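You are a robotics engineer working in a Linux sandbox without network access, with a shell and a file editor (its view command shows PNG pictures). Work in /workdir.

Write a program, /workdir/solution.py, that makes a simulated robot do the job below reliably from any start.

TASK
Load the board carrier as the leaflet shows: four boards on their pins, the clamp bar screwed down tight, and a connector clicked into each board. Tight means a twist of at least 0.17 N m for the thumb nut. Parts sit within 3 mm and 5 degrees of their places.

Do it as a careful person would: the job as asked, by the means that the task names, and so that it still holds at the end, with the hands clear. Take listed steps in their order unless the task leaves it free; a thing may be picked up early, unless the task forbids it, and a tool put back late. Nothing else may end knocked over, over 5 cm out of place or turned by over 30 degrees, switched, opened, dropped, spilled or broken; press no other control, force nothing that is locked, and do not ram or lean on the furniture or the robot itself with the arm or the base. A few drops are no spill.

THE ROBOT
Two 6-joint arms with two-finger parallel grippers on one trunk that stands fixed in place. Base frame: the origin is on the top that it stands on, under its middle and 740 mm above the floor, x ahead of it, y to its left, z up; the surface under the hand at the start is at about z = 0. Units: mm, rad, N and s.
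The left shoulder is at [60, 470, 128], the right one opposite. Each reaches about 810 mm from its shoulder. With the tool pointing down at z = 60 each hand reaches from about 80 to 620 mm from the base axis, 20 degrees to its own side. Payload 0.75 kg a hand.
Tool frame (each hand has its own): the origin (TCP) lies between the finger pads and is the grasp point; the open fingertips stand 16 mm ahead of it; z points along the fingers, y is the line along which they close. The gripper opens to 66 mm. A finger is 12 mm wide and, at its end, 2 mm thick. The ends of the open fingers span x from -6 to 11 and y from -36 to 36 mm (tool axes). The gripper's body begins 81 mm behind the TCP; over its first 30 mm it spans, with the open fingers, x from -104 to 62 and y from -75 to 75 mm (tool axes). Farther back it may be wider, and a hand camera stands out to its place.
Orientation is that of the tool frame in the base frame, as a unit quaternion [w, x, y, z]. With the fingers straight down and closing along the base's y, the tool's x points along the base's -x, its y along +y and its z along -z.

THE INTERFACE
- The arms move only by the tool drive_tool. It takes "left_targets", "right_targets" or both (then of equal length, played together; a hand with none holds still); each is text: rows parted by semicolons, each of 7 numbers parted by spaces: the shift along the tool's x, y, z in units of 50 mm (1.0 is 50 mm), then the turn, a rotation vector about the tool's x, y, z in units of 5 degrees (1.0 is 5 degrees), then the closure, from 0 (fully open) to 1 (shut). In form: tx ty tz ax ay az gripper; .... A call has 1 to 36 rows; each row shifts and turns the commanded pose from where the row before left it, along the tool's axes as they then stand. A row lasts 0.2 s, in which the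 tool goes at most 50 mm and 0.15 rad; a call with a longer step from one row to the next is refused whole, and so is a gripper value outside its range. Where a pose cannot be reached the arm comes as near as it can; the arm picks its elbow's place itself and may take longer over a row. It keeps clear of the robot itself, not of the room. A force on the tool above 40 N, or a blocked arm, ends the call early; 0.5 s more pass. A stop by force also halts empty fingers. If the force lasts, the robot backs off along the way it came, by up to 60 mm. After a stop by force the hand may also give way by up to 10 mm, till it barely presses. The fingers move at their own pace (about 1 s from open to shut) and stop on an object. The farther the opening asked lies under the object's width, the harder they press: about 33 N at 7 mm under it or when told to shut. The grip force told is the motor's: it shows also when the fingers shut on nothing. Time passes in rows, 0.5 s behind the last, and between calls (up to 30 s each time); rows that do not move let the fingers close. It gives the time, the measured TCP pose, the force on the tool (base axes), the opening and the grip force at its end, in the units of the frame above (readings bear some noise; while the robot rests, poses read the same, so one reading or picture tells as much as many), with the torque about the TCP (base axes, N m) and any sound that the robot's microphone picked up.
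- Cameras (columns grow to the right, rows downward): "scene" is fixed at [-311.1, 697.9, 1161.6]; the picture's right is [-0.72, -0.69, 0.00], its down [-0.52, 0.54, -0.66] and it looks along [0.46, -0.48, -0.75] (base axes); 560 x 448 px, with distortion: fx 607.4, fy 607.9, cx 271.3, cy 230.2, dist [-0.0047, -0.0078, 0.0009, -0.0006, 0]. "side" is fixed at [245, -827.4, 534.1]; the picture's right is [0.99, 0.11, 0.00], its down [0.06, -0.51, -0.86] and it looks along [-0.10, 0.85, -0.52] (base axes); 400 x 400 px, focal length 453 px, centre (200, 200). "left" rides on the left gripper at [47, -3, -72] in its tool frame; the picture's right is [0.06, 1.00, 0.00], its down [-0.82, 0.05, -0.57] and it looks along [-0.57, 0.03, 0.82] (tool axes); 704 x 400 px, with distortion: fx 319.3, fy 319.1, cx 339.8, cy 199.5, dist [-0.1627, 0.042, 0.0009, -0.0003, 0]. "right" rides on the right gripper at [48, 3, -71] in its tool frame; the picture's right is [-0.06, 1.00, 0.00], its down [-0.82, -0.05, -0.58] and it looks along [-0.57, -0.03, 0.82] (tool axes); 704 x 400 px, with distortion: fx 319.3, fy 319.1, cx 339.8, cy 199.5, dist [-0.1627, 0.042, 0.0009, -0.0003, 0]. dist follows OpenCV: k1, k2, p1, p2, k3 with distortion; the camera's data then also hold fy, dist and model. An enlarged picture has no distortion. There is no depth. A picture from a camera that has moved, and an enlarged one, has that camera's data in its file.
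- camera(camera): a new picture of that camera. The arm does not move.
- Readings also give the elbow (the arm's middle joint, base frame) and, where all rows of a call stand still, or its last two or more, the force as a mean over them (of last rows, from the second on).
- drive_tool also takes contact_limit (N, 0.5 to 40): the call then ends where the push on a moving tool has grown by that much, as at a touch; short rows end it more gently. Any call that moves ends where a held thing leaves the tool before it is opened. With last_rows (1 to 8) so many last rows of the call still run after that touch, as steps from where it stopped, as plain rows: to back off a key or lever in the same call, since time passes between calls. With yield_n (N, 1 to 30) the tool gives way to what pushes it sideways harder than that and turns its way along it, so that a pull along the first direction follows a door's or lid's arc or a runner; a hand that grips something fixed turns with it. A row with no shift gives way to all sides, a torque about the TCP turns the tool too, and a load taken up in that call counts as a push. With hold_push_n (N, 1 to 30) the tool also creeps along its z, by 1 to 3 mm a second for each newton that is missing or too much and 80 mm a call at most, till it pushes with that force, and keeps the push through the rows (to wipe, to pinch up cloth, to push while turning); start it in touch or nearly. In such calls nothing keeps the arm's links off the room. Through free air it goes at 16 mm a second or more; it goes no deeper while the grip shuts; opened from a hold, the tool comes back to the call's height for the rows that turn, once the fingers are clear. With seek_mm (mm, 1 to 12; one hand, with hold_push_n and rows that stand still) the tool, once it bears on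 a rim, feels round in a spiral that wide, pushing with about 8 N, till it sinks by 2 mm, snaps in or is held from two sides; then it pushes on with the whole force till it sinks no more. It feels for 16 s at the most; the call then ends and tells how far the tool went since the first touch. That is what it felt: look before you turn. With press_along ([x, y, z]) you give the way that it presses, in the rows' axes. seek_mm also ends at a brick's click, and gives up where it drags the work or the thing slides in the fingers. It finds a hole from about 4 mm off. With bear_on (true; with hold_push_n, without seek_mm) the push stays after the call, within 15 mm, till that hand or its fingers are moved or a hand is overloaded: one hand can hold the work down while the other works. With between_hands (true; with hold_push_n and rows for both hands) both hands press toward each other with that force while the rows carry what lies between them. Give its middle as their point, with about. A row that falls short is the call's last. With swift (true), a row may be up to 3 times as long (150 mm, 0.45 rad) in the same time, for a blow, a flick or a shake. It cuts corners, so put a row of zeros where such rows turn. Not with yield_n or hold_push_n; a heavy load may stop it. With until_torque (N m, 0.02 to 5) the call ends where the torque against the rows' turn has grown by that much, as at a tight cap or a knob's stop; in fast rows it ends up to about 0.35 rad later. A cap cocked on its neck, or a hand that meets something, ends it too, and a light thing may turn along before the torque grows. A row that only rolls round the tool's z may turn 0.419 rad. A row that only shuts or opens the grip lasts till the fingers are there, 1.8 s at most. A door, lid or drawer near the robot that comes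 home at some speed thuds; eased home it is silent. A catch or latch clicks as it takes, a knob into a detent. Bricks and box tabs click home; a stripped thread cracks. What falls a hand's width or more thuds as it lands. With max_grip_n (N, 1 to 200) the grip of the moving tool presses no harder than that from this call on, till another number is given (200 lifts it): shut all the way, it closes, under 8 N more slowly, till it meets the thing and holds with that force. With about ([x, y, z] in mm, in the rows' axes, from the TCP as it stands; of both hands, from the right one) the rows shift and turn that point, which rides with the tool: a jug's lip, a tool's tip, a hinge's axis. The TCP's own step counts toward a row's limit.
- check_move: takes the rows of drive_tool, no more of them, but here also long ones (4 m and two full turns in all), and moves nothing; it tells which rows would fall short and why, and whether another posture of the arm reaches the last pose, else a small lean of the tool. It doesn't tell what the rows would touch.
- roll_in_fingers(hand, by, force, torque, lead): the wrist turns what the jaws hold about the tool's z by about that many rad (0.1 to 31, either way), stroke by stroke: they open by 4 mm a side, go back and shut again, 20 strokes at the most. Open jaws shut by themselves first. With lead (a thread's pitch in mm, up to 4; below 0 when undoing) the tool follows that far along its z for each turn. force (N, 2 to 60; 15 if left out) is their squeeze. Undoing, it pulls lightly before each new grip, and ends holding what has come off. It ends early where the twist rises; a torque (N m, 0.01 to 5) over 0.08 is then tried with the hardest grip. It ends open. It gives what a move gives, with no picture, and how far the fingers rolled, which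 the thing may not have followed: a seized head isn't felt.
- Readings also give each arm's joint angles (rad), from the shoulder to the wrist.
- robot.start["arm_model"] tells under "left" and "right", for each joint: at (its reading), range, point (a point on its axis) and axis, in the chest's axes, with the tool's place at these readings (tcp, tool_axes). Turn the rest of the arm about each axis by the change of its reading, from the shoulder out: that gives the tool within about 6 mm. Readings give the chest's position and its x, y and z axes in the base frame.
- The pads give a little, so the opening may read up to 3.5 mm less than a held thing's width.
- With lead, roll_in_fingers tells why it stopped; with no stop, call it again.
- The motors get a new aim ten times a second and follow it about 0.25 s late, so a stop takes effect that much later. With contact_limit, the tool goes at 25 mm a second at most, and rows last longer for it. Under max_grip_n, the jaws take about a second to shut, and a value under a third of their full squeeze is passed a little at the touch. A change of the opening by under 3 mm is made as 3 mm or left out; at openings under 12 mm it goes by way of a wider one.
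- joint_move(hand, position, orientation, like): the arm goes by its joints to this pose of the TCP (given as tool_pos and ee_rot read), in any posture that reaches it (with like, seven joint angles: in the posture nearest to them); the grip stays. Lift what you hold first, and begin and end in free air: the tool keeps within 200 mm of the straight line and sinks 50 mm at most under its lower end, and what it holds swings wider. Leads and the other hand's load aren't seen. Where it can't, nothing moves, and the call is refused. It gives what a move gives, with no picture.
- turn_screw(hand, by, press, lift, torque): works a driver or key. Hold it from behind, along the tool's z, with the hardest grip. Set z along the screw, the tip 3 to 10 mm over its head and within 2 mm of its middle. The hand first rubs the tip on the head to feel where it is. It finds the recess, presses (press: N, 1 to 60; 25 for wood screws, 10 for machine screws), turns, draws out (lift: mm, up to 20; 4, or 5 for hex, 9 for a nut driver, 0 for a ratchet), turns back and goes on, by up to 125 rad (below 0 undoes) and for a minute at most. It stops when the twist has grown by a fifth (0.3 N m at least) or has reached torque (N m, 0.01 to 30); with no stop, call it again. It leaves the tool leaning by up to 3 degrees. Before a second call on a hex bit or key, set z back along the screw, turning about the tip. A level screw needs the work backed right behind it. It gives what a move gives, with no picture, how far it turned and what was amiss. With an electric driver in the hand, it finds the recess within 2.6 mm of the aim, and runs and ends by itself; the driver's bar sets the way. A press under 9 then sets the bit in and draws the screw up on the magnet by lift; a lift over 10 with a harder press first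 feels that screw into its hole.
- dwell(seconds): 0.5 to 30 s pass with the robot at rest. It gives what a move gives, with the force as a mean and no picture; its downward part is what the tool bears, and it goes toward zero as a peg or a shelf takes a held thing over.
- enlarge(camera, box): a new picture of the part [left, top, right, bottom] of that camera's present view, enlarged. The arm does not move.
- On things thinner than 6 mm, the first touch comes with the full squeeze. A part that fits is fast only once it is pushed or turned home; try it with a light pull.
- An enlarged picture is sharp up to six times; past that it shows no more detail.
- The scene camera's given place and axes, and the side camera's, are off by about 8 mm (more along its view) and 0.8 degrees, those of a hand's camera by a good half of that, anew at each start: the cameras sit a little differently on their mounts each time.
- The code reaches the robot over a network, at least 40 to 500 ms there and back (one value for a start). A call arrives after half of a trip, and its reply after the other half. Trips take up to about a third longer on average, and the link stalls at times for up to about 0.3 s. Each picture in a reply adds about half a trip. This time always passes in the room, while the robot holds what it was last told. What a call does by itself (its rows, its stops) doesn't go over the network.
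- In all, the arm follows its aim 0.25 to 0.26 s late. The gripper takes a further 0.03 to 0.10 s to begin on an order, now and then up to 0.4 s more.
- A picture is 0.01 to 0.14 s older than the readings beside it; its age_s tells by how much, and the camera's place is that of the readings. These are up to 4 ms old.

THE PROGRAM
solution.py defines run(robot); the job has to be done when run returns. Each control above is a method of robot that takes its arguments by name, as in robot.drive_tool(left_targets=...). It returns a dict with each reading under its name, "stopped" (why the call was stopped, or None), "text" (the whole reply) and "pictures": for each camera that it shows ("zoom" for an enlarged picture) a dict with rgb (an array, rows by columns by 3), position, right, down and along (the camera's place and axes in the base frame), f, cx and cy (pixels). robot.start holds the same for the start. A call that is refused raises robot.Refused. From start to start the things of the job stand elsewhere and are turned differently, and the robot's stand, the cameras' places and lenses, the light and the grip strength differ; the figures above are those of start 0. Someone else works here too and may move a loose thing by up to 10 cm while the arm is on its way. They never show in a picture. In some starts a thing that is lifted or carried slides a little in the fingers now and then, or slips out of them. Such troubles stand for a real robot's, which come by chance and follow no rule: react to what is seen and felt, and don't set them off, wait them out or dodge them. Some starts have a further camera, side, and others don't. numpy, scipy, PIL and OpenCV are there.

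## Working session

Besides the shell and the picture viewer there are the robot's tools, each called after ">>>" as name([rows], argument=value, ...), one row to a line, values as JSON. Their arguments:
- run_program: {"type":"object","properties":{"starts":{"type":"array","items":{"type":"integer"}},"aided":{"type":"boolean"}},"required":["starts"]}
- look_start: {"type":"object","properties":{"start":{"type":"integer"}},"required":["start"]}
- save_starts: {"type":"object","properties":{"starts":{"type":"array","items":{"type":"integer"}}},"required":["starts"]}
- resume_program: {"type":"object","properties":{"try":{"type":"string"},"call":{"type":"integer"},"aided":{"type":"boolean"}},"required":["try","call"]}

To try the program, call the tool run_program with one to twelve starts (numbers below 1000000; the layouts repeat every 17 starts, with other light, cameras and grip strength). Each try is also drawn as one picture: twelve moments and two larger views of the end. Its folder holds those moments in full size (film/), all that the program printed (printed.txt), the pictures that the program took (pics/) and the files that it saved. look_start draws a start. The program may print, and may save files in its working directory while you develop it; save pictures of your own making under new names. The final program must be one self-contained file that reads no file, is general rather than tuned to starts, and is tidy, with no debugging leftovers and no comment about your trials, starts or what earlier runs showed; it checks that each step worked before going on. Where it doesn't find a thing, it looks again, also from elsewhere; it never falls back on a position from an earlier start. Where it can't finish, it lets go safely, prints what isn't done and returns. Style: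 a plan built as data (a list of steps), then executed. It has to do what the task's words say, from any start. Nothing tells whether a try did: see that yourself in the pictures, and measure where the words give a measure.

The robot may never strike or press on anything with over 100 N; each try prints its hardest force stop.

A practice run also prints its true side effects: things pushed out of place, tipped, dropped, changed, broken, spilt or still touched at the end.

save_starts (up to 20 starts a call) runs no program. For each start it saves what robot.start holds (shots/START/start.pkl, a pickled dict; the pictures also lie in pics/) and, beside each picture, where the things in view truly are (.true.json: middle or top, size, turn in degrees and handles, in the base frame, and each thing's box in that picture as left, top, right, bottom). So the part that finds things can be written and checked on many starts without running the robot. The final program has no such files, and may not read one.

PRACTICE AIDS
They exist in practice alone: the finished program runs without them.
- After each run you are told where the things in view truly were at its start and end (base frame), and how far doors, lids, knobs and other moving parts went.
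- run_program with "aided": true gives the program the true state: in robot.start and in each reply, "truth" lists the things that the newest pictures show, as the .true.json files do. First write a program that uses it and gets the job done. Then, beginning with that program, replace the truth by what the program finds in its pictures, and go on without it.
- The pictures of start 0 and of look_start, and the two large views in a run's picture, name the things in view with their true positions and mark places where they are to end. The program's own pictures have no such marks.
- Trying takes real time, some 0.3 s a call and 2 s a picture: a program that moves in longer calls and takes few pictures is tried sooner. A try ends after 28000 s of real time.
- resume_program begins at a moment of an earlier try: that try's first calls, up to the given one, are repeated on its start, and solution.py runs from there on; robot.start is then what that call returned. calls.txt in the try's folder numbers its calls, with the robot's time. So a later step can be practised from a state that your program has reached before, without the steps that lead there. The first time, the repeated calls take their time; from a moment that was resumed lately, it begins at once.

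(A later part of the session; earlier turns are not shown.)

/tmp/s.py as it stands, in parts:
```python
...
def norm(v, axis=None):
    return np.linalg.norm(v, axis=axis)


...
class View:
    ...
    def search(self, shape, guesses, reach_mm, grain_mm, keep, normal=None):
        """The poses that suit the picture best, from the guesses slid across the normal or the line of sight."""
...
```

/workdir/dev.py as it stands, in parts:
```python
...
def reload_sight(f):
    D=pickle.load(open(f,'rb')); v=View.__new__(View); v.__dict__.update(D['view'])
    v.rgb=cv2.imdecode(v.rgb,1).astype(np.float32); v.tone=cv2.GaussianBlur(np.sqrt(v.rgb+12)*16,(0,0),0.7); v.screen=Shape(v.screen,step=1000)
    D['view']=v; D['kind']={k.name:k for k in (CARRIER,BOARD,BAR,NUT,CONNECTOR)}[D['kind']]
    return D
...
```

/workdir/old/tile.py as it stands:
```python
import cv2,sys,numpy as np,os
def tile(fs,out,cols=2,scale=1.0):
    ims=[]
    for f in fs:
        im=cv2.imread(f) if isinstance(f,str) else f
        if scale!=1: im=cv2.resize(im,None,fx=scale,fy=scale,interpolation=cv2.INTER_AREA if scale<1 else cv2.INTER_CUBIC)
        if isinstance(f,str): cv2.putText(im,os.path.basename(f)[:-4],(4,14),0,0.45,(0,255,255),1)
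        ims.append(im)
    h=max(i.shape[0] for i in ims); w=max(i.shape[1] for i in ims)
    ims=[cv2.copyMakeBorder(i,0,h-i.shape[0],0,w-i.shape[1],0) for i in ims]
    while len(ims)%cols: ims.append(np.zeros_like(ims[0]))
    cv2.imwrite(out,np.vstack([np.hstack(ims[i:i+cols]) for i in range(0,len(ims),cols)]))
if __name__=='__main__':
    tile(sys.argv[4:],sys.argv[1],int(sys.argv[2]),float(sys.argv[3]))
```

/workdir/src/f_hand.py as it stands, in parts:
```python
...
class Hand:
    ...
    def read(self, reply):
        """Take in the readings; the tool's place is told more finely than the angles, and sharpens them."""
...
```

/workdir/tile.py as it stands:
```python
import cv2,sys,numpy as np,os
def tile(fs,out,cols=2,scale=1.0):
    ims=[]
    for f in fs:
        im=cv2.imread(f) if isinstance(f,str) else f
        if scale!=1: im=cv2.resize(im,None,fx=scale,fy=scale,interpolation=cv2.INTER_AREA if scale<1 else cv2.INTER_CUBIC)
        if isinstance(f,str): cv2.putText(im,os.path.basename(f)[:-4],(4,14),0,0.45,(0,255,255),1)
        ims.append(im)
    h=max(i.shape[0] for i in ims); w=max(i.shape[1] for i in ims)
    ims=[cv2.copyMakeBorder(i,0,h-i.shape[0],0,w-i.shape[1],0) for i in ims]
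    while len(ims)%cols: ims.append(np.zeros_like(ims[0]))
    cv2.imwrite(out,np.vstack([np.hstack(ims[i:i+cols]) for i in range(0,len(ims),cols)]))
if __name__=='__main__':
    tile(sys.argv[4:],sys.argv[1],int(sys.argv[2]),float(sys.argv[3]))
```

```bash
cd /workdir; cat > dr.py <<'EOF'
import sys,re,ast
import numpy as np
for f in sys.argv[1:]:
    print('---',f); L=open(f).read().splitlines(); last=None; prev=None
    for i,l in enumerate(L):
        if l.startswith('setback'):
            s=re.sub(r"setback at |the (left|right) hand was stopped: |; the commanded.*","",l)[:120]
            tr=next((ast.literal_eval(x.split('TRUTH ')[1]) for x in L[i:i+4] if 'TRUTH' in x),[])
            m=re.search(r'DROP (\w+) row \d+ at (\[.*\])',l); near=''
            if m:
                p=np.array(eval(m[2])); c=[t for t in tr if m[1] in t[0] and 'rest' not in t[0] and 'carrier' not in t[0]]
                if c: near=min(c,key=lambda t:np.linalg.norm(p[:2]-t[1][:2]))[1:]
            if s!=prev: print(s,near)
            prev=s
        elif l.startswith('NOT DONE'): print(l)
        elif l.startswith('==') and prev: print('     ',l); prev=None
EOF
python3 dr.py runs/040_start5*/log.txt | cut -c1-200
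```

```text
--- runs/040_start51/log.txt
'board 4 on its pins': DROP board row 0 at [163.0, 118.5, 56.3] ([141.0, 167.0, 17.0], -69.0, [12.0, 23.0])
      == board left 26 0 0.9 False 113
'board 3 on its pins': DROP board row 16 at [240.5, -76.1, 80.8] ([251.0, -137.0, 37.0], -91.0, [32.0, 43.0])
'board 3 on its pins': the left hand does not reach there 
NOT DONE board 3 on its pins
      == board right 26 0 0.9 True 212
'board 2 on its pins': no clear way for the left hand 
      == board left 26 0 1.1 True 223
'board 1 on its pins': DROP board row 9 at [229.2, 125.1, 116.9] ([212.0, 170.0, 13.0], -72.0, [0.0, 26.0])
      == board left 26 0 0.9 True 285
'clamp bar on the studs': DROP bar row 6 at [274.8, -54.9, 99.7] ([322.0, -44.0, 5.0], -90.0, [0.0, 10.0])
'clamp bar on the studs': no bar was found 
'clamp bar on the studs': neither hand can take a bar to its place 
NOT DONE clamp bar on the studs
      == nut right 24 0 0.0 False 532
'thumb nut 1 on its stud': DROP nut row 3 at [172.9, -165.2, 82.1] ([182.0, -227.0, 7.0], -72.0, [0.0, 14.0])
      == nut right 24 0 0.2 False 560
'thumb nut 2 on its stud': DROP nut row 1 at [213.8, -291.4, 102.6] ([192.0, -303.0, 7.0], 29.0, [0.0, 14.0])
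      == nut right 24 0 1.0 True 658
'connector clicked into board 4': DROP connector row 6 at [314.2, -242.5, 114.8] ([364.0, -237.0, 19.0], -39.0, [0.0, 38.0])
      == connector right 12 0 0.9 True 724
'connector clicked into board 4': the connector is not seen where it should be 
      == connector right 12 12 1.5 True 939
'connector clicked into board 2': DROP connector row 3 at [257.9, -356.6, 116.8] ([251.0, -431.0, 5.0], 5.0, [-6.0, 15.0])
      == connector right 24 0 0.5 True 1196
'connector clicked into board 2': the connector is not seen where it should be 
      == connector right 24 0 0.6 True 1427
'connector clicked into board 2': the connector is not seen where it should be 
      == connector right 12 12 1.8 True 1634
'connector clicked into board 2': the connector is not seen where it should be 
NOT DONE connector clicked into board 2
      == connector right 12 12 2.2 True 1645
'connector clicked into board 1': the connector is not seen where it should be 
      == connector right 12 12 0.8 False 1860
'connector clicked into board 1': the connector is not seen where it should be 
      == connector right 12 24 2.7 True 2073
'connector clicked into board 1': the connector is not seen where it should be 
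      == connector right 24 12 1.2 True 2285
'connector clicked into board 1': the connector is not seen where it should be 
NOT DONE connector clicked into board 1
--- runs/040_start53/log.txt
'board 2 on its pins': DROP board row 1 at [306.1, 303.3, 115.8] ([310.0, 318.0, 17.0], -80.0, [12.0, 23.0])
      == board left 26 0 0.9 True 182
'clamp bar on the studs': DROP bar row 1 at [380.6, -18.4, 91.0] ([415.0, -25.0, 17.0], -89.0, [12.0, 22.0])
      == bar right 16 -12 1.0 True 273
'thumb nut 1 on its stud': DROP nut row 5 at [413.5, -59.4, 69.0] ([453.0, -66.0, 7.0], -161.0, [0.0, 14.0])
      == nut right 24 0 0.6 False 337
'thumb nut 2 on its stud': DROP nut row 4 at [436.3, -253.1, 95.6] ([456.0, -326.0, 7.0], -46.0, [0.0, 14.0])
'thumb nut 2 on its stud': neither hand can take a nut to its place 
      == nut right 24 0 0.2 True 437
'thumb nut 2 on its stud': the nut is not seen where it should be 
NOT DONE thumb nut 2 on its stud
      == connector right 24 0 0.5 True 446
'connector clicked into board 4': DROP connector row 22 at [304.4, -96.3, 83.5] ([279.0, -96.0, 43.0], -122.0, [24.0, 62.0])
      == connector right 24 0 0.3 True 472
'connector clicked into board 3': DROP connector row 3 at [181.8, -62.9, 84.1] ([140.0, -69.0, 19.0], 12.0, [0.0, 38.0])
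      == connector right 24 0 0.6 True 537
'connector clicked into board 2': DROP connector row 3 at [392.1, -187.7, 114.2] ([380.0, -245.0, 7.0], 135.0, [0.0, 14.0])
      == connector right 12 -12 0.8 False 601
'connector clicked into board 2': the connector is not seen where it should be 
'connector clicked into board 2': neither hand can take a connector to its place 
      == connector right 24 0 1.6 True 771
'connector clicked into board 2': the connector is not seen where it should be 
NOT DONE connector clicked into board 2
      == connector right 24 24 3.8 True 780
'connector clicked into board 1': the connector is not seen where it should be 
      == connector right 12 0 0.3 False 928
'connector clicked into board 1': the connector is not seen where it should be 
      == connector right 24 36 3.4 True 1091
'connector clicked into board 1': the connector is not seen where it should be 
      == connector right 24 24 4.2 True 1108
'connector clicked into board 1': the connector is not seen where it should be 
NOT DONE connector clicked into board 1
--- runs/040_start54/log.txt
'board 3 on its pins': DROP board row 0 at [192.4, 287.9, 114.4] ([208.0, 287.0, 17.0], -71.0, [12.0, 23.0])
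      == board left 26 0 0.9 True 181
'board 4 on its pins': DROP board row 13 at [271.8, 193.9, 113.9] ([269.0, 228.0, 17.0], -17.0, [12.0, 23.0])
      == board left 26 0 0.8 True 238
'clamp bar on the studs': DROP bar row 1 at [411.0, -17.7, 95.2] ([424.0, -6.0, 17.0], -86.0, [12.0, 22.0])
      == bar right 16 12 1.3 True 298
'thumb nut 1 on its stud': DROP nut row 6 at [269.4, -224.0, 101.9] ([306.0, -263.0, 7.0], 84.0, [0.0, 14.0])
      == nut right 24 0 0.2 True 364
'thumb nut 2 on its stud': the nut is not seen where it should be 
      == nut left 24 0 0.2 True 453
'connector clicked into board 1': DROP connector row 7 at [263.7, -220.7, 118.0] ([267.0, -237.0, 19.0], -142.0, [0.0, 38.0])
      == connector right 24 0 1.2 True 512
'connector clicked into board 2': DROP connector row 0 at [124.0, -265.4, 115.9] ([122.0, -270.0, 19.0], -7.0, [0.0, 38.0])
      == connector right 24 0 0.6 True 576
'connector clicked into board 3': DROP connector row 1 at [138.5, -300.5, 117.7] ([133.0, -312.0, 19.0], -61.0, [0.0, 38.0])
      == connector right 24 12 1.1 True 644
--- runs/040_start55/log.txt
'board 4 on its pins': DROP board row 13 at [225.1, 47.1, 86.8] ([203.0, 111.0, 29.0], -89.0, [24.0, 35.0])
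      == board left 26 12 3.7 True 116
'board 2 on its pins': DROP board row 1 at [216.7, 344.5, 117.7] ([224.0, 357.0, 17.0], -82.0, [12.0, 23.0])
      == board left 26 0 0.9 True 213
'board 1 on its pins': DROP board row 15 at [266.2, 126.0, 117.3] ([263.0, 195.0, 5.0], -89.0, [0.0, 11.0])
      == board left 26 0 1.3 True 271
'clamp bar on the studs': DROP bar row 5 at [281.4, 16.4, 100.6] ([355.0, 13.0, 17.0], -93.0, [12.0, 22.0])
      == bar left 16 0 0.4 True 329
'thumb nut 1 on its stud': DROP nut row 0 at [389.6, -103.2, 77.3] ([420.0, -82.0, 7.0], 83.0, [0.0, 14.0])
      == nut right 24 12 0.8 False 390
'thumb nut 1 on its stud': the nut is not seen where it should be 
      == nut left 24 0 0.2 True 478
'connector clicked into board 4': DROP connector row 0 at [121.9, -185.9, 87.0] ([110.0, -179.0, 19.0], 25.0, [0.0, 38.0])
      == connector right 24 12 1.1 True 577
'connector clicked into board 2': DROP connector row 0 at [243.9, -321.9, 114.3] ([247.0, -313.0, 19.0], 148.0, [0.0, 38.0])
      == connector right 24 0 0.9 True 674
'connector clicked into board 1': DROP connector row 1 at [412.9, -259.8, 111.5] ([421.0, -270.0, 19.0], -172.0, [0.0, 38.0])
      == connector right 12 0 0.2 False 736
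```

```bash
cd /workdir; sed -n '/DROP board row 16/,/== board left 26 0 1.1/p' runs/040_start51/log.txt | grep -vE "TRUTH|fit_falle|lower" | cut -c1-170 | head -30; echo; sed -n '/DROP bar row 6/,/NOT DONE/p' runs/040_start51/log.txt | grep -vE "TRUTH|lower|conne|nut" | cut -c1-150 | awk '!/fit_falle/ || /f=0\.[6-9]/' | head -40
```

```text
setback at 'board 3 on its pins': the left hand was stopped: DROP board row 16 at [240.5, -76.1, 80.8]
   TRACE play:86 < travel:120 < lodge:172 < carry:263 < install:281 < dropping:122
setback at 'board 3 on its pins': the left hand does not reach there
   TRACE shift:109 < rise:164 < free_hand:48 < recover:55 < dropping:121
setback at 'board 3 on its pins': the left hand does not reach there
   TRACE shift:109 < rise:164 < free_hand:48 < recover:55 < dropping:121
setback at 'board 3 on its pins': the left hand does not reach there
   TRACE shift:109 < rise:164 < free_hand:48 < recover:55 < dropping:121
NOT DONE board 3 on its pins
   [211] drive_tool {'contact_limit': 6} stopped=stopped in row 4 (left hand): the force on the tool changed by as much as was asked; the commanded pose now lies on the r
CK 212 board 2 on its pins
== board right 26 0 0.9 True 212
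setback at 'board 2 on its pins': no clear way for the left hand
   TRACE route:111 < travel:119 < travel:117 < pick:115 < pick:100 < carry:261 < install:281 < dropping:122
 86 see_resti r carri f=0.58 L=4189 at [254.4 -42.4  -0.3] yaw -90.2 tilt 0.2 d [ 0.8 -0.5 -0.3 -0.2 -0.   0.1] 0.3s
 99 confirm r board f=0.80 L=830 at [241.   -6.7  35. ] yaw -80.6 tilt 8.2 d [ 0.8 -0.6 -1.9 -0.1 -0.1 -0. ] 0.1s
CK 223 board 2 on its pins
== board left 26 0 1.1 True 223

setback at 'clamp bar on the studs': the right hand was stopped: DROP bar row 6 at [274.8, -54.9, 99.7]
   TRACE play:86 < travel:120 < lodge:172 < carry:263 < install:281 < dropping:122
139 see_resti r carri f=0.63 L=4950 at [255.  -42.1   0.7] yaw -90.2 tilt 0.8 d [ 1.8 -0.5  0.7 -0.3 -0.7 -0.3] 0.3s
143 fit_falle r bar f=0.67 L=832 at [207.4 -42.3  11.4] yaw 90.1 tilt 18.7 d [-14.1   1.1   8.4  -3.9 -18.4  23.6] 0.2s
145 fit_falle r bar f=0.62 L=300 at [208.5 -21.6   2.3] yaw 89.4 tilt 8.4 d [-13.  -23.2  -0.7  -3.7  -7.6  23.2] 0.2s
148 fit_falle r bar f=0.81 L=159 at [297.8   1.5  19.7] yaw 93.0 tilt 16.7 d [-13.7  -0.1  16.7   0.9 -16.9  26. ] 0.2s
152 confirm r bar f=0.87 L=575 at [207.3 -42.9  11.3] yaw 90.1 tilt 18.8 d [-0.1 -0.5 -0.1 -0.1 -0.1 -0. ] 0.1s
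153 see_resti r carri f=0.61 L=4434 at [253.9 -41.8   0.4] yaw -90.1 tilt 0.3 d [-1.1  0.3  0.4 -0.3 -0.1  0. ] 0.3s
160 fit_falle r bar f=0.94 L=328 at [321.6 -37.9   3.6] yaw 89.6 tilt 1.6 d [10.1  5.5  0.6 -1.7 -0.  23.4] 0.2s
161 fit_falle r bar f=0.74 L=474 at [319.6 -56.3   7.6] yaw 89.5 tilt 2.6 d [ 8.1 32.1  4.6 -2.3 -1.2 23.2] 0.2s
162 fit_falle r bar f=0.78 L=359 at [321.4 -25.5   4.2] yaw 90.5 tilt 3.0 d [  9.9 -27.1   1.2  -0.8  -3.   24.2] 0.2s
163 fit_falle r bar f=0.92 L=316 at [319.9 -38.    6.3] yaw 89.0 tilt 2.8 d [ -1.5 -12.5   2.1  -2.7   0.7  -1.5] 0.3s
164 fit_falle r bar f=0.95 L=321 at [322.8 -38.    1.2] yaw 90.2 tilt 2.2 d [ 1.2 -0.  -2.4 -0.6  2.1  0.6] 0.3s
165 fit_falle r bar f=0.82 L=349 at [323.6 -44.6   1.2] yaw 92.0 tilt 6.1 d [ 4.  11.7 -6.4  2.5 -5.6  2.4] 0.3s
166 confirm r bar f=0.72 L=334 at [319.8 -54.1   7.1] yaw 89.3 tilt 2.8 d [ 0.2  2.2 -0.5 -0.3  0.  -0.2] 0.1s
167 see_resti r carri f=0.65 L=5270 at [255.1 -40.8   0.6] yaw -90.0 tilt 0.4 d [ 1.3  1.   0.6 -0.4 -0.1  0.1] 0.3s
174 fit_falle r bar f=0.94 L=295 at [324.1 -37.2   1.6] yaw 91.2 tilt 0.5 d [12.6  6.2 -1.4  0.3  0.4 24.9] 0.2s
179 fit_falle r bar f=0.94 L=296 at [324.9 -36.7   0.4] yaw 90.5 tilt 1.2 d [ 0.8  0.6 -1.2 -0.6  1.1 -0.6] 0.3s
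180 confirm r bar f=0.95 L=299 at [324.7 -37.4   0.2] yaw 90.6 tilt 1.0 d [-0.2 -0.7 -0.2  0.1 -0.3  0.1] 0.1s
181 sight_car r carri f=0.68 L=5661 at [255.  -40.9   1.3] yaw -90.1 tilt 0.4 d [-0.2 -0.   1.3 -0.3 -0.1  7.9] 0.4s
182 sight_car r carri f=0.44 L=5637 at [254.4 -40.6   2.3] yaw 89.9 tilt 0.4 d [-0.8  0.2  2.3 -0.   0.4  8. ] 0.4s
183 inspect l board f=0.67 L=885 at [110.6 239.5   8.6] yaw -63.4 tilt 0.8 d [-0.2 -0.1 -3.4 -0.6  0.5  0.1] 0.2s
184 confirm l board f=0.71 L=843 at [110.6 239.4   8.8] yaw -63.3 tilt 0.5 d [-0.  -0.1  0.2  0.2 -0.2  0.1] 0.1s
197 inspect r bar f=0.58 L=843 at [ 531.2 -653.7   13.9] yaw 0.7 tilt 1.1 d [ 3.2  0.3  1.9 -1.1 -0.   4.7] 0.1s
198 confirm r bar f=0.58 L=845 at [ 531.6 -653.4   14.1] yaw 0.7 tilt 1.0 d [ 0.4  0.2  0.2  0.1 -0.1  0.1] 0.1s
199 inspect r bar f=0.61 L=942 at [ 250.1 -654.7   12.8] yaw 0.6 tilt 0.5 d [20.1  7.3  0.8 -0.5 -0.2  4.6] 0.1s
200 confirm r bar f=0.61 L=942 at [ 250.1 -655.    12.5] yaw 0.6 tilt 0.5 d [ 0.  -0.3 -0.3  0.  -0.1  0. ] 0.1s
201 inspect r bar f=0.56 L=938 at [ 125.3 -653.2   11. ] yaw 0.6 tilt 0.5 d [18.  11.6 -1.   0.2 -0.5  1.6] 0.1s
202 confirm r bar f=0.56 L=936 at [ 126.3 -653.1   11.3] yaw 0.8 tilt 1.0 d [ 1.   0.2  0.4  0.4 -0.3  0.2] 0.1s
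205 confirm r bar f=0.58 L=946 at [ 136.6 -657.7    4.5] yaw 1.0 tilt 2.0 d [-0.6  0.1 -0.5  0.3  0.4 -0.2] 0.1s
missing ['bar']
CK 436 clamp bar on the studs
setback at 'clamp bar on the studs': no bar was found
   TRACE next_leg:122 < install:278 < dropping:122
206 sight_car r carri f=0.68 L=5676 at [254.8 -41.5   0.9] yaw -90.1 tilt 0.5 d [-0.1 -0.6  0.9 -0.5 -0.1  8. ] 0.4s
207 sight_car r carri f=0.44 L=5669 at [254.2 -41.2   2.1] yaw 89.9 tilt 0.4 d [-0.7 -0.4  2.1 -0.1  0.4  8.1] 0.4s
208 inspect l board f=0.66 L=884 at [110.5 240.    8. ] yaw -63.6 tilt 0.7 d [-0.   0.6 -4.  -0.5  0.5 -0.3] 0.2s
209 confirm l board f=0.72 L=884 at [110.5 239.9   8.2] yaw -63.5 tilt 0.4 d [-0.  -0.1  0.2  0.2 -0.2  0.1] 0.1s
222 inspect r bar f=0.59 L=836 at [ 523.5 -652.4   13.2] yaw 0.9 tilt 0.9 d [-4.5  1.6  1.2 -0.9 -0.1  4.9] 0.1s
223 confirm r bar f=0.58 L=836 at [ 522.  -652.3   13.2] yaw 0.8 tilt 0.8 d [-1.5  0.1  0.   0.1  0.1 -0.1] 0.1s
```

```bash
cd /workdir; sed -n '/DROP nut row 4/,/NOT DONE/p' runs/040_start53/log.txt | grep -vE "TRUTH|lower|conne|board|bar " | cut -c1-150 | awk '!/fit_falle/ || /f=0\.[5-9]/' | head -24; for s in 54 55; do echo; grep -B9 -A2 "the nut is not seen" runs/040_start$s/log.txt | cut -c1-150 | grep -v TRUTH; done
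```

```text
setback at 'thumb nut 2 on its stud': the right hand was stopped: DROP nut row 4 at [436.3, -253.1, 95.6]
   TRACE play:86 < travel:120 < lodge:172 < carry:263 < install:281 < dropping:122
172 confirm r nut f=0.26 L=63 at [ 409.2 -217.8   -0.9] yaw -20.6 tilt 26.0 d [ 0.5 -0.1 -0.1 -0.1  0.   0. ] 0.0s
184 fit_falle r nut f=0.84 L=119 at [ 457.7 -322.5   -4.5] yaw -22.8 tilt 17.2 d [-3.9  6.3 -9.5 16.3  5.5  0.7] 0.3s
185 confirm r nut f=0.51 L=119 at [ 457.3 -322.6   -4.6] yaw -22.7 tilt 17.2 d [-0.3 -0.1 -0.1 -0.1  0.1  0.1] 0.0s
CK 429 thumb nut 2 on its stud
setback at 'thumb nut 2 on its stud': neither hand can take a nut to its place
   TRACE next_leg:129 < install:278 < dropping:122
186 fit_falle r nut f=0.82 L=137 at [ 460.1 -326.2   -2.7] yaw -23.0 tilt 0.7 d [ 2.7 -3.6 -5.7  0.2 -0.6 -0.3] 0.1s
187 fit_falle r nut f=0.81 L=127 at [ 458.6 -329.5   11.2] yaw -22.6 tilt 25.2 d [  1.3  38.1   8.2  23.1 -10.1   0.2] 0.0s
196 fit_falle r nut f=0.82 L=138 at [ 460.3 -325.6   -3.8] yaw -23.0 tilt 0.9 d [  1.7   3.9 -14.9   0.5  -0.7  -0.5] 0.3s
197 fit_falle r nut f=0.82 L=137 at [ 460.4 -325.4   -4.1] yaw -23.3 tilt 0.9 d [ 0.3  0.8 -1.4  0.6 -0.7 -0.3] 0.3s
198 confirm r nut f=0.65 L=137 at [ 460.3 -325.5   -3.6] yaw -22.9 tilt 0.4 d [ 0.   0.1  0.1 -0.3  0.3  0.1] 0.0s
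CK 433 thumb nut 2 on its stud
setback at 'thumb nut 2 on its stud': neither hand can take a nut to its place
   TRACE next_leg:129 < install:278 < dropping:122
199 fit_falle r nut f=0.81 L=138 at [ 460.  -325.5   -4.3] yaw -23.6 tilt 0.9 d [-0.3  0.1 -7.3  0.8 -0.5 -0.7] 0.1s
200 fit_falle r nut f=0.84 L=131 at [ 458.4 -329.6   10.9] yaw -22.5 tilt 25.6 d [ -1.9  40.9   7.9  23.4 -10.4   0.5] 0.0s
209 fit_falle r nut f=0.81 L=138 at [ 460.2 -325.    -5.2] yaw -23.9 tilt 1.1 d [ 0.2  0.5 -0.9  1.  -0.5 -0.3] 0.3s
210 fit_falle r nut f=0.81 L=138 at [ 460.1 -325.2   -4.9] yaw -16.7 tilt 1.0 d [  1.7   4.4 -15.8   0.9  -0.6   5.8] 0.3s
211 confirm r nut f=0.52 L=117 at [ 458.1 -330.2   12.2] yaw -22.6 tilt 25.8 d [-0.3 -0.6  1.3  0.1 -0.  -0.1] 0.0s
CK 437 thumb nut 2 on its stud
== nut right 24 0 0.2 True 437
212 see_resti r nut f=0.34 L=132 at [ 455.3 -327.2    6.2] yaw -22.7 tilt 22.9 d [-2.9  3.  -6.  -3.2 -0.2 -0.2] 0.1s

   [392] drive_tool {'until_torque': 0.15} stopped=None {'t': 810.6}
      slack [0. 0. 0.] opened [0.1 0.1 0. ]
179 see_resti r carri f=0.63 L=1178 at [246.3 -36.4  -1.2] yaw 78.6 tilt 0.5 d [ 0.  -0.3 -1.2 -0.4 -0.3  0.2] 0.2s
180 see_resti r nut f=0.79 L=133 at [ 208.4 -163.3   56.8] yaw 78.3 tilt 0.1 d [ 0.2 -0.3 -0.5 -0.1 -0.  -0.3] 0.1s
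      seated t 816.4 [ 0.19 -0.23  4.89  0.33  0.31 -0.31] F [-0.4, 0.3, -2.7] M [0.16, -0.04, -0.01] open 39.5
done: thumb nut 1 on its stud
CK 396 thumb nut 2 on its stud
== nut left 24 0 0.0 True 396
181 see_resti l nut f=0.03 L=134 at [375.1  24.4  -2.2] yaw 0.7 tilt 0.0 d [  2.9 -11.6  -2.2   0.   -0.    0. ] 0.0s
setback at 'thumb nut 2 on its stud': the nut is not seen where it should be
   TRACE seen:7 < see_resting:20 < pick:119 < pick:100 < carry:261 < install:281 < dropping:122

181 see_held r nut f=0.72 L=101 at [111.   -2.1  21. ] yaw -37.4 tilt 0.9 d [-0.4 -0.7 -0.2  0.7 -0.5 -0.1] 0.1s
182 see_held r nut f=0.74 L=101 at [110.6  -1.2  10.7] yaw -37.3 tilt 0.4 d [ 0.  -0.  -0.  -0.  -0.1 -0. ] 0.1s
      lined t 781.3 [ 0.78 -1.22  1.02 -0.23 -0.32  0.38] F [-1.0, -5.5, -0.9] M [-0.05, 0.04, -0.01] open 21.5
      lower 2.5 t 783.8 [-0.69  0.59 -0.47  0.24  0.3  -0.19] F [0.0, -1.0, 9.5] M [-0.19, -0.04, 0.03] open 21.5
      slack [ 0.2 -0.2  0.3] opened [-0.5  0.2  0.7]
183 see_resti r nut f=0.72 L=129 at [109.1   0.8  -0.7] yaw -37.9 tilt 0.1 d [-0.9  0.8 -0.7 -0.  -0.1 -0.5] 0.1s
      seated t 793.2 [-0.91  0.76 -0.69 -0.   -0.06 -0.51] F [-0.1, -0.9, -3.0] M [0.15, -0.01, -0.03] open 39.5
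== nut left 24 0 0.0 True 419
184 see_resti l nut f=0.05 L=134 at [105.2 -10.9  -2.2] yaw -37.8 tilt 0.0 d [ -3.9 -11.7  -1.5   0.    0.    0. ] 0.0s
setback at 'thumb nut 1 on its stud': the nut is not seen where it should be
   TRACE seen:7 < see_resting:20 < pick:119 < pick:100 < carry:261 < install:281 < dropping:122
```

```bash
cd /workdir; grep -A40 "DROP connector row 3 at \[257" runs/040_start51/log.txt | grep -E "confirm|see_rest" | head -3 | cut -c1-120;  grep -A40 "DROP connector row 3 at \[392" runs/040_start53/log.txt | grep -E "confirm|see_rest" | head -3| cut -c1-120; grep -A30 "DROP connector row 6 at \[314" runs/040_start51/log.txt | grep -E "confirm|see_rest|==|setb|TRACE" | head -8| cut -c1-120; grep TRUTH runs/040_start51/log.txt | tail -1 | tr ')' '\n' | grep -i nnector
```

```text
601 confirm r bar f=0.90 L=947 at [ 478.9 -675.4  -16.8] yaw 0.4 tilt 26.5 d [ 0.1 -1.8 -4.  -0.2  0.1 -0.1] 0.1s
614 confirm r conne f=0.45 L=244 at [ 258.1 -408.6    6.4] yaw -176.8 tilt 12.2 d [ 1.   0.8  0.7 -0.  -0.5  0.5] 0.1s
618 confirm l board f=0.73 L=882 at [110.8 239.6   8.5] yaw -63.5 tilt 0.4 d [-0.  -0.1  0.2  0.2 -0.2  0.1] 0.1s
313 confirm r nut f=0.69 L=138 at [ 459.4 -327.    -2.6] yaw -19.4 tilt 0.8 d [ 0.2  0.6 -1.  -0.1  0.3  0.1] 0.0s
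326 confirm r conne f=0.45 L=228 at [ 393.9 -232.7   -2.4] yaw 138.7 tilt 15.9 d [ 0.4  0.2  0.   0.1 -0.   0.1] 0.0s
327 see_resti r conne f=0.23 L=298 at [ 393.  -240.6   -3.2] yaw 135.8 tilt 11.0 d [-0.9 -7.9 -0.8 -5.2 -2.9 -2.7] 0.1s
setback at 'connector clicked into board 4': the right hand was stopped: DROP connector row 6 at [314.2, -242.5, 114.8]
   TRACE play:86 < travel:120 < lodge:172 < carry:263 < install:281 < plug_in:17 < dropping:122
341 confirm r conne f=0.28 L=293 at [ 351.5 -217.3   19.1] yaw 143.0 tilt 1.2 d [-0.4 -0.3  0.4 -0.1  0.2 -0.4] 0.0s
354 confirm r conne f=0.24 L=244 at [ 323.5 -169.3    1.7] yaw -83.7 tilt 9.8 d [ 0.   0.3  0.1 -0.  -0.   0.5] 0.0s
, ('connector', [251.0, -431.0, 5.0], 5.0, [-6.0, 15.0]
, ('connector', [235.0, -137.0, 53.0], -90.0, [34.0, 72.0]
, ('connector', [301.0, -295.0, 8.0], 25.0, [-11.0, 28.0]
, ('connector', [371.0, -330.0, 19.0], 92.0, [0.0, 38.0]
```

```bash
cd /workdir; python3 - <<'EOF'
from dev import *
L=[('040_start51',614),('040_start53',326),('040_start53',313),('040_start51',341),('040_start51',601),('040_start51',180)]
for k,(r,n) in enumerate(L):
    D=reload_sight(f'runs/{r}/o/{n:03d}.pkl'); cv2.imwrite(f'v/g{k}.png',D['view'].rgb[:,:,::-1])
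EOF
python3 tile.py v/a.png 2 1 v/g[0-5].png
```

```text
[ WARN:0@0.424] global loadsave.cpp:1063 imwrite_ Unsupported depth image for selected encoder is fallbacked to CV_8U.
```

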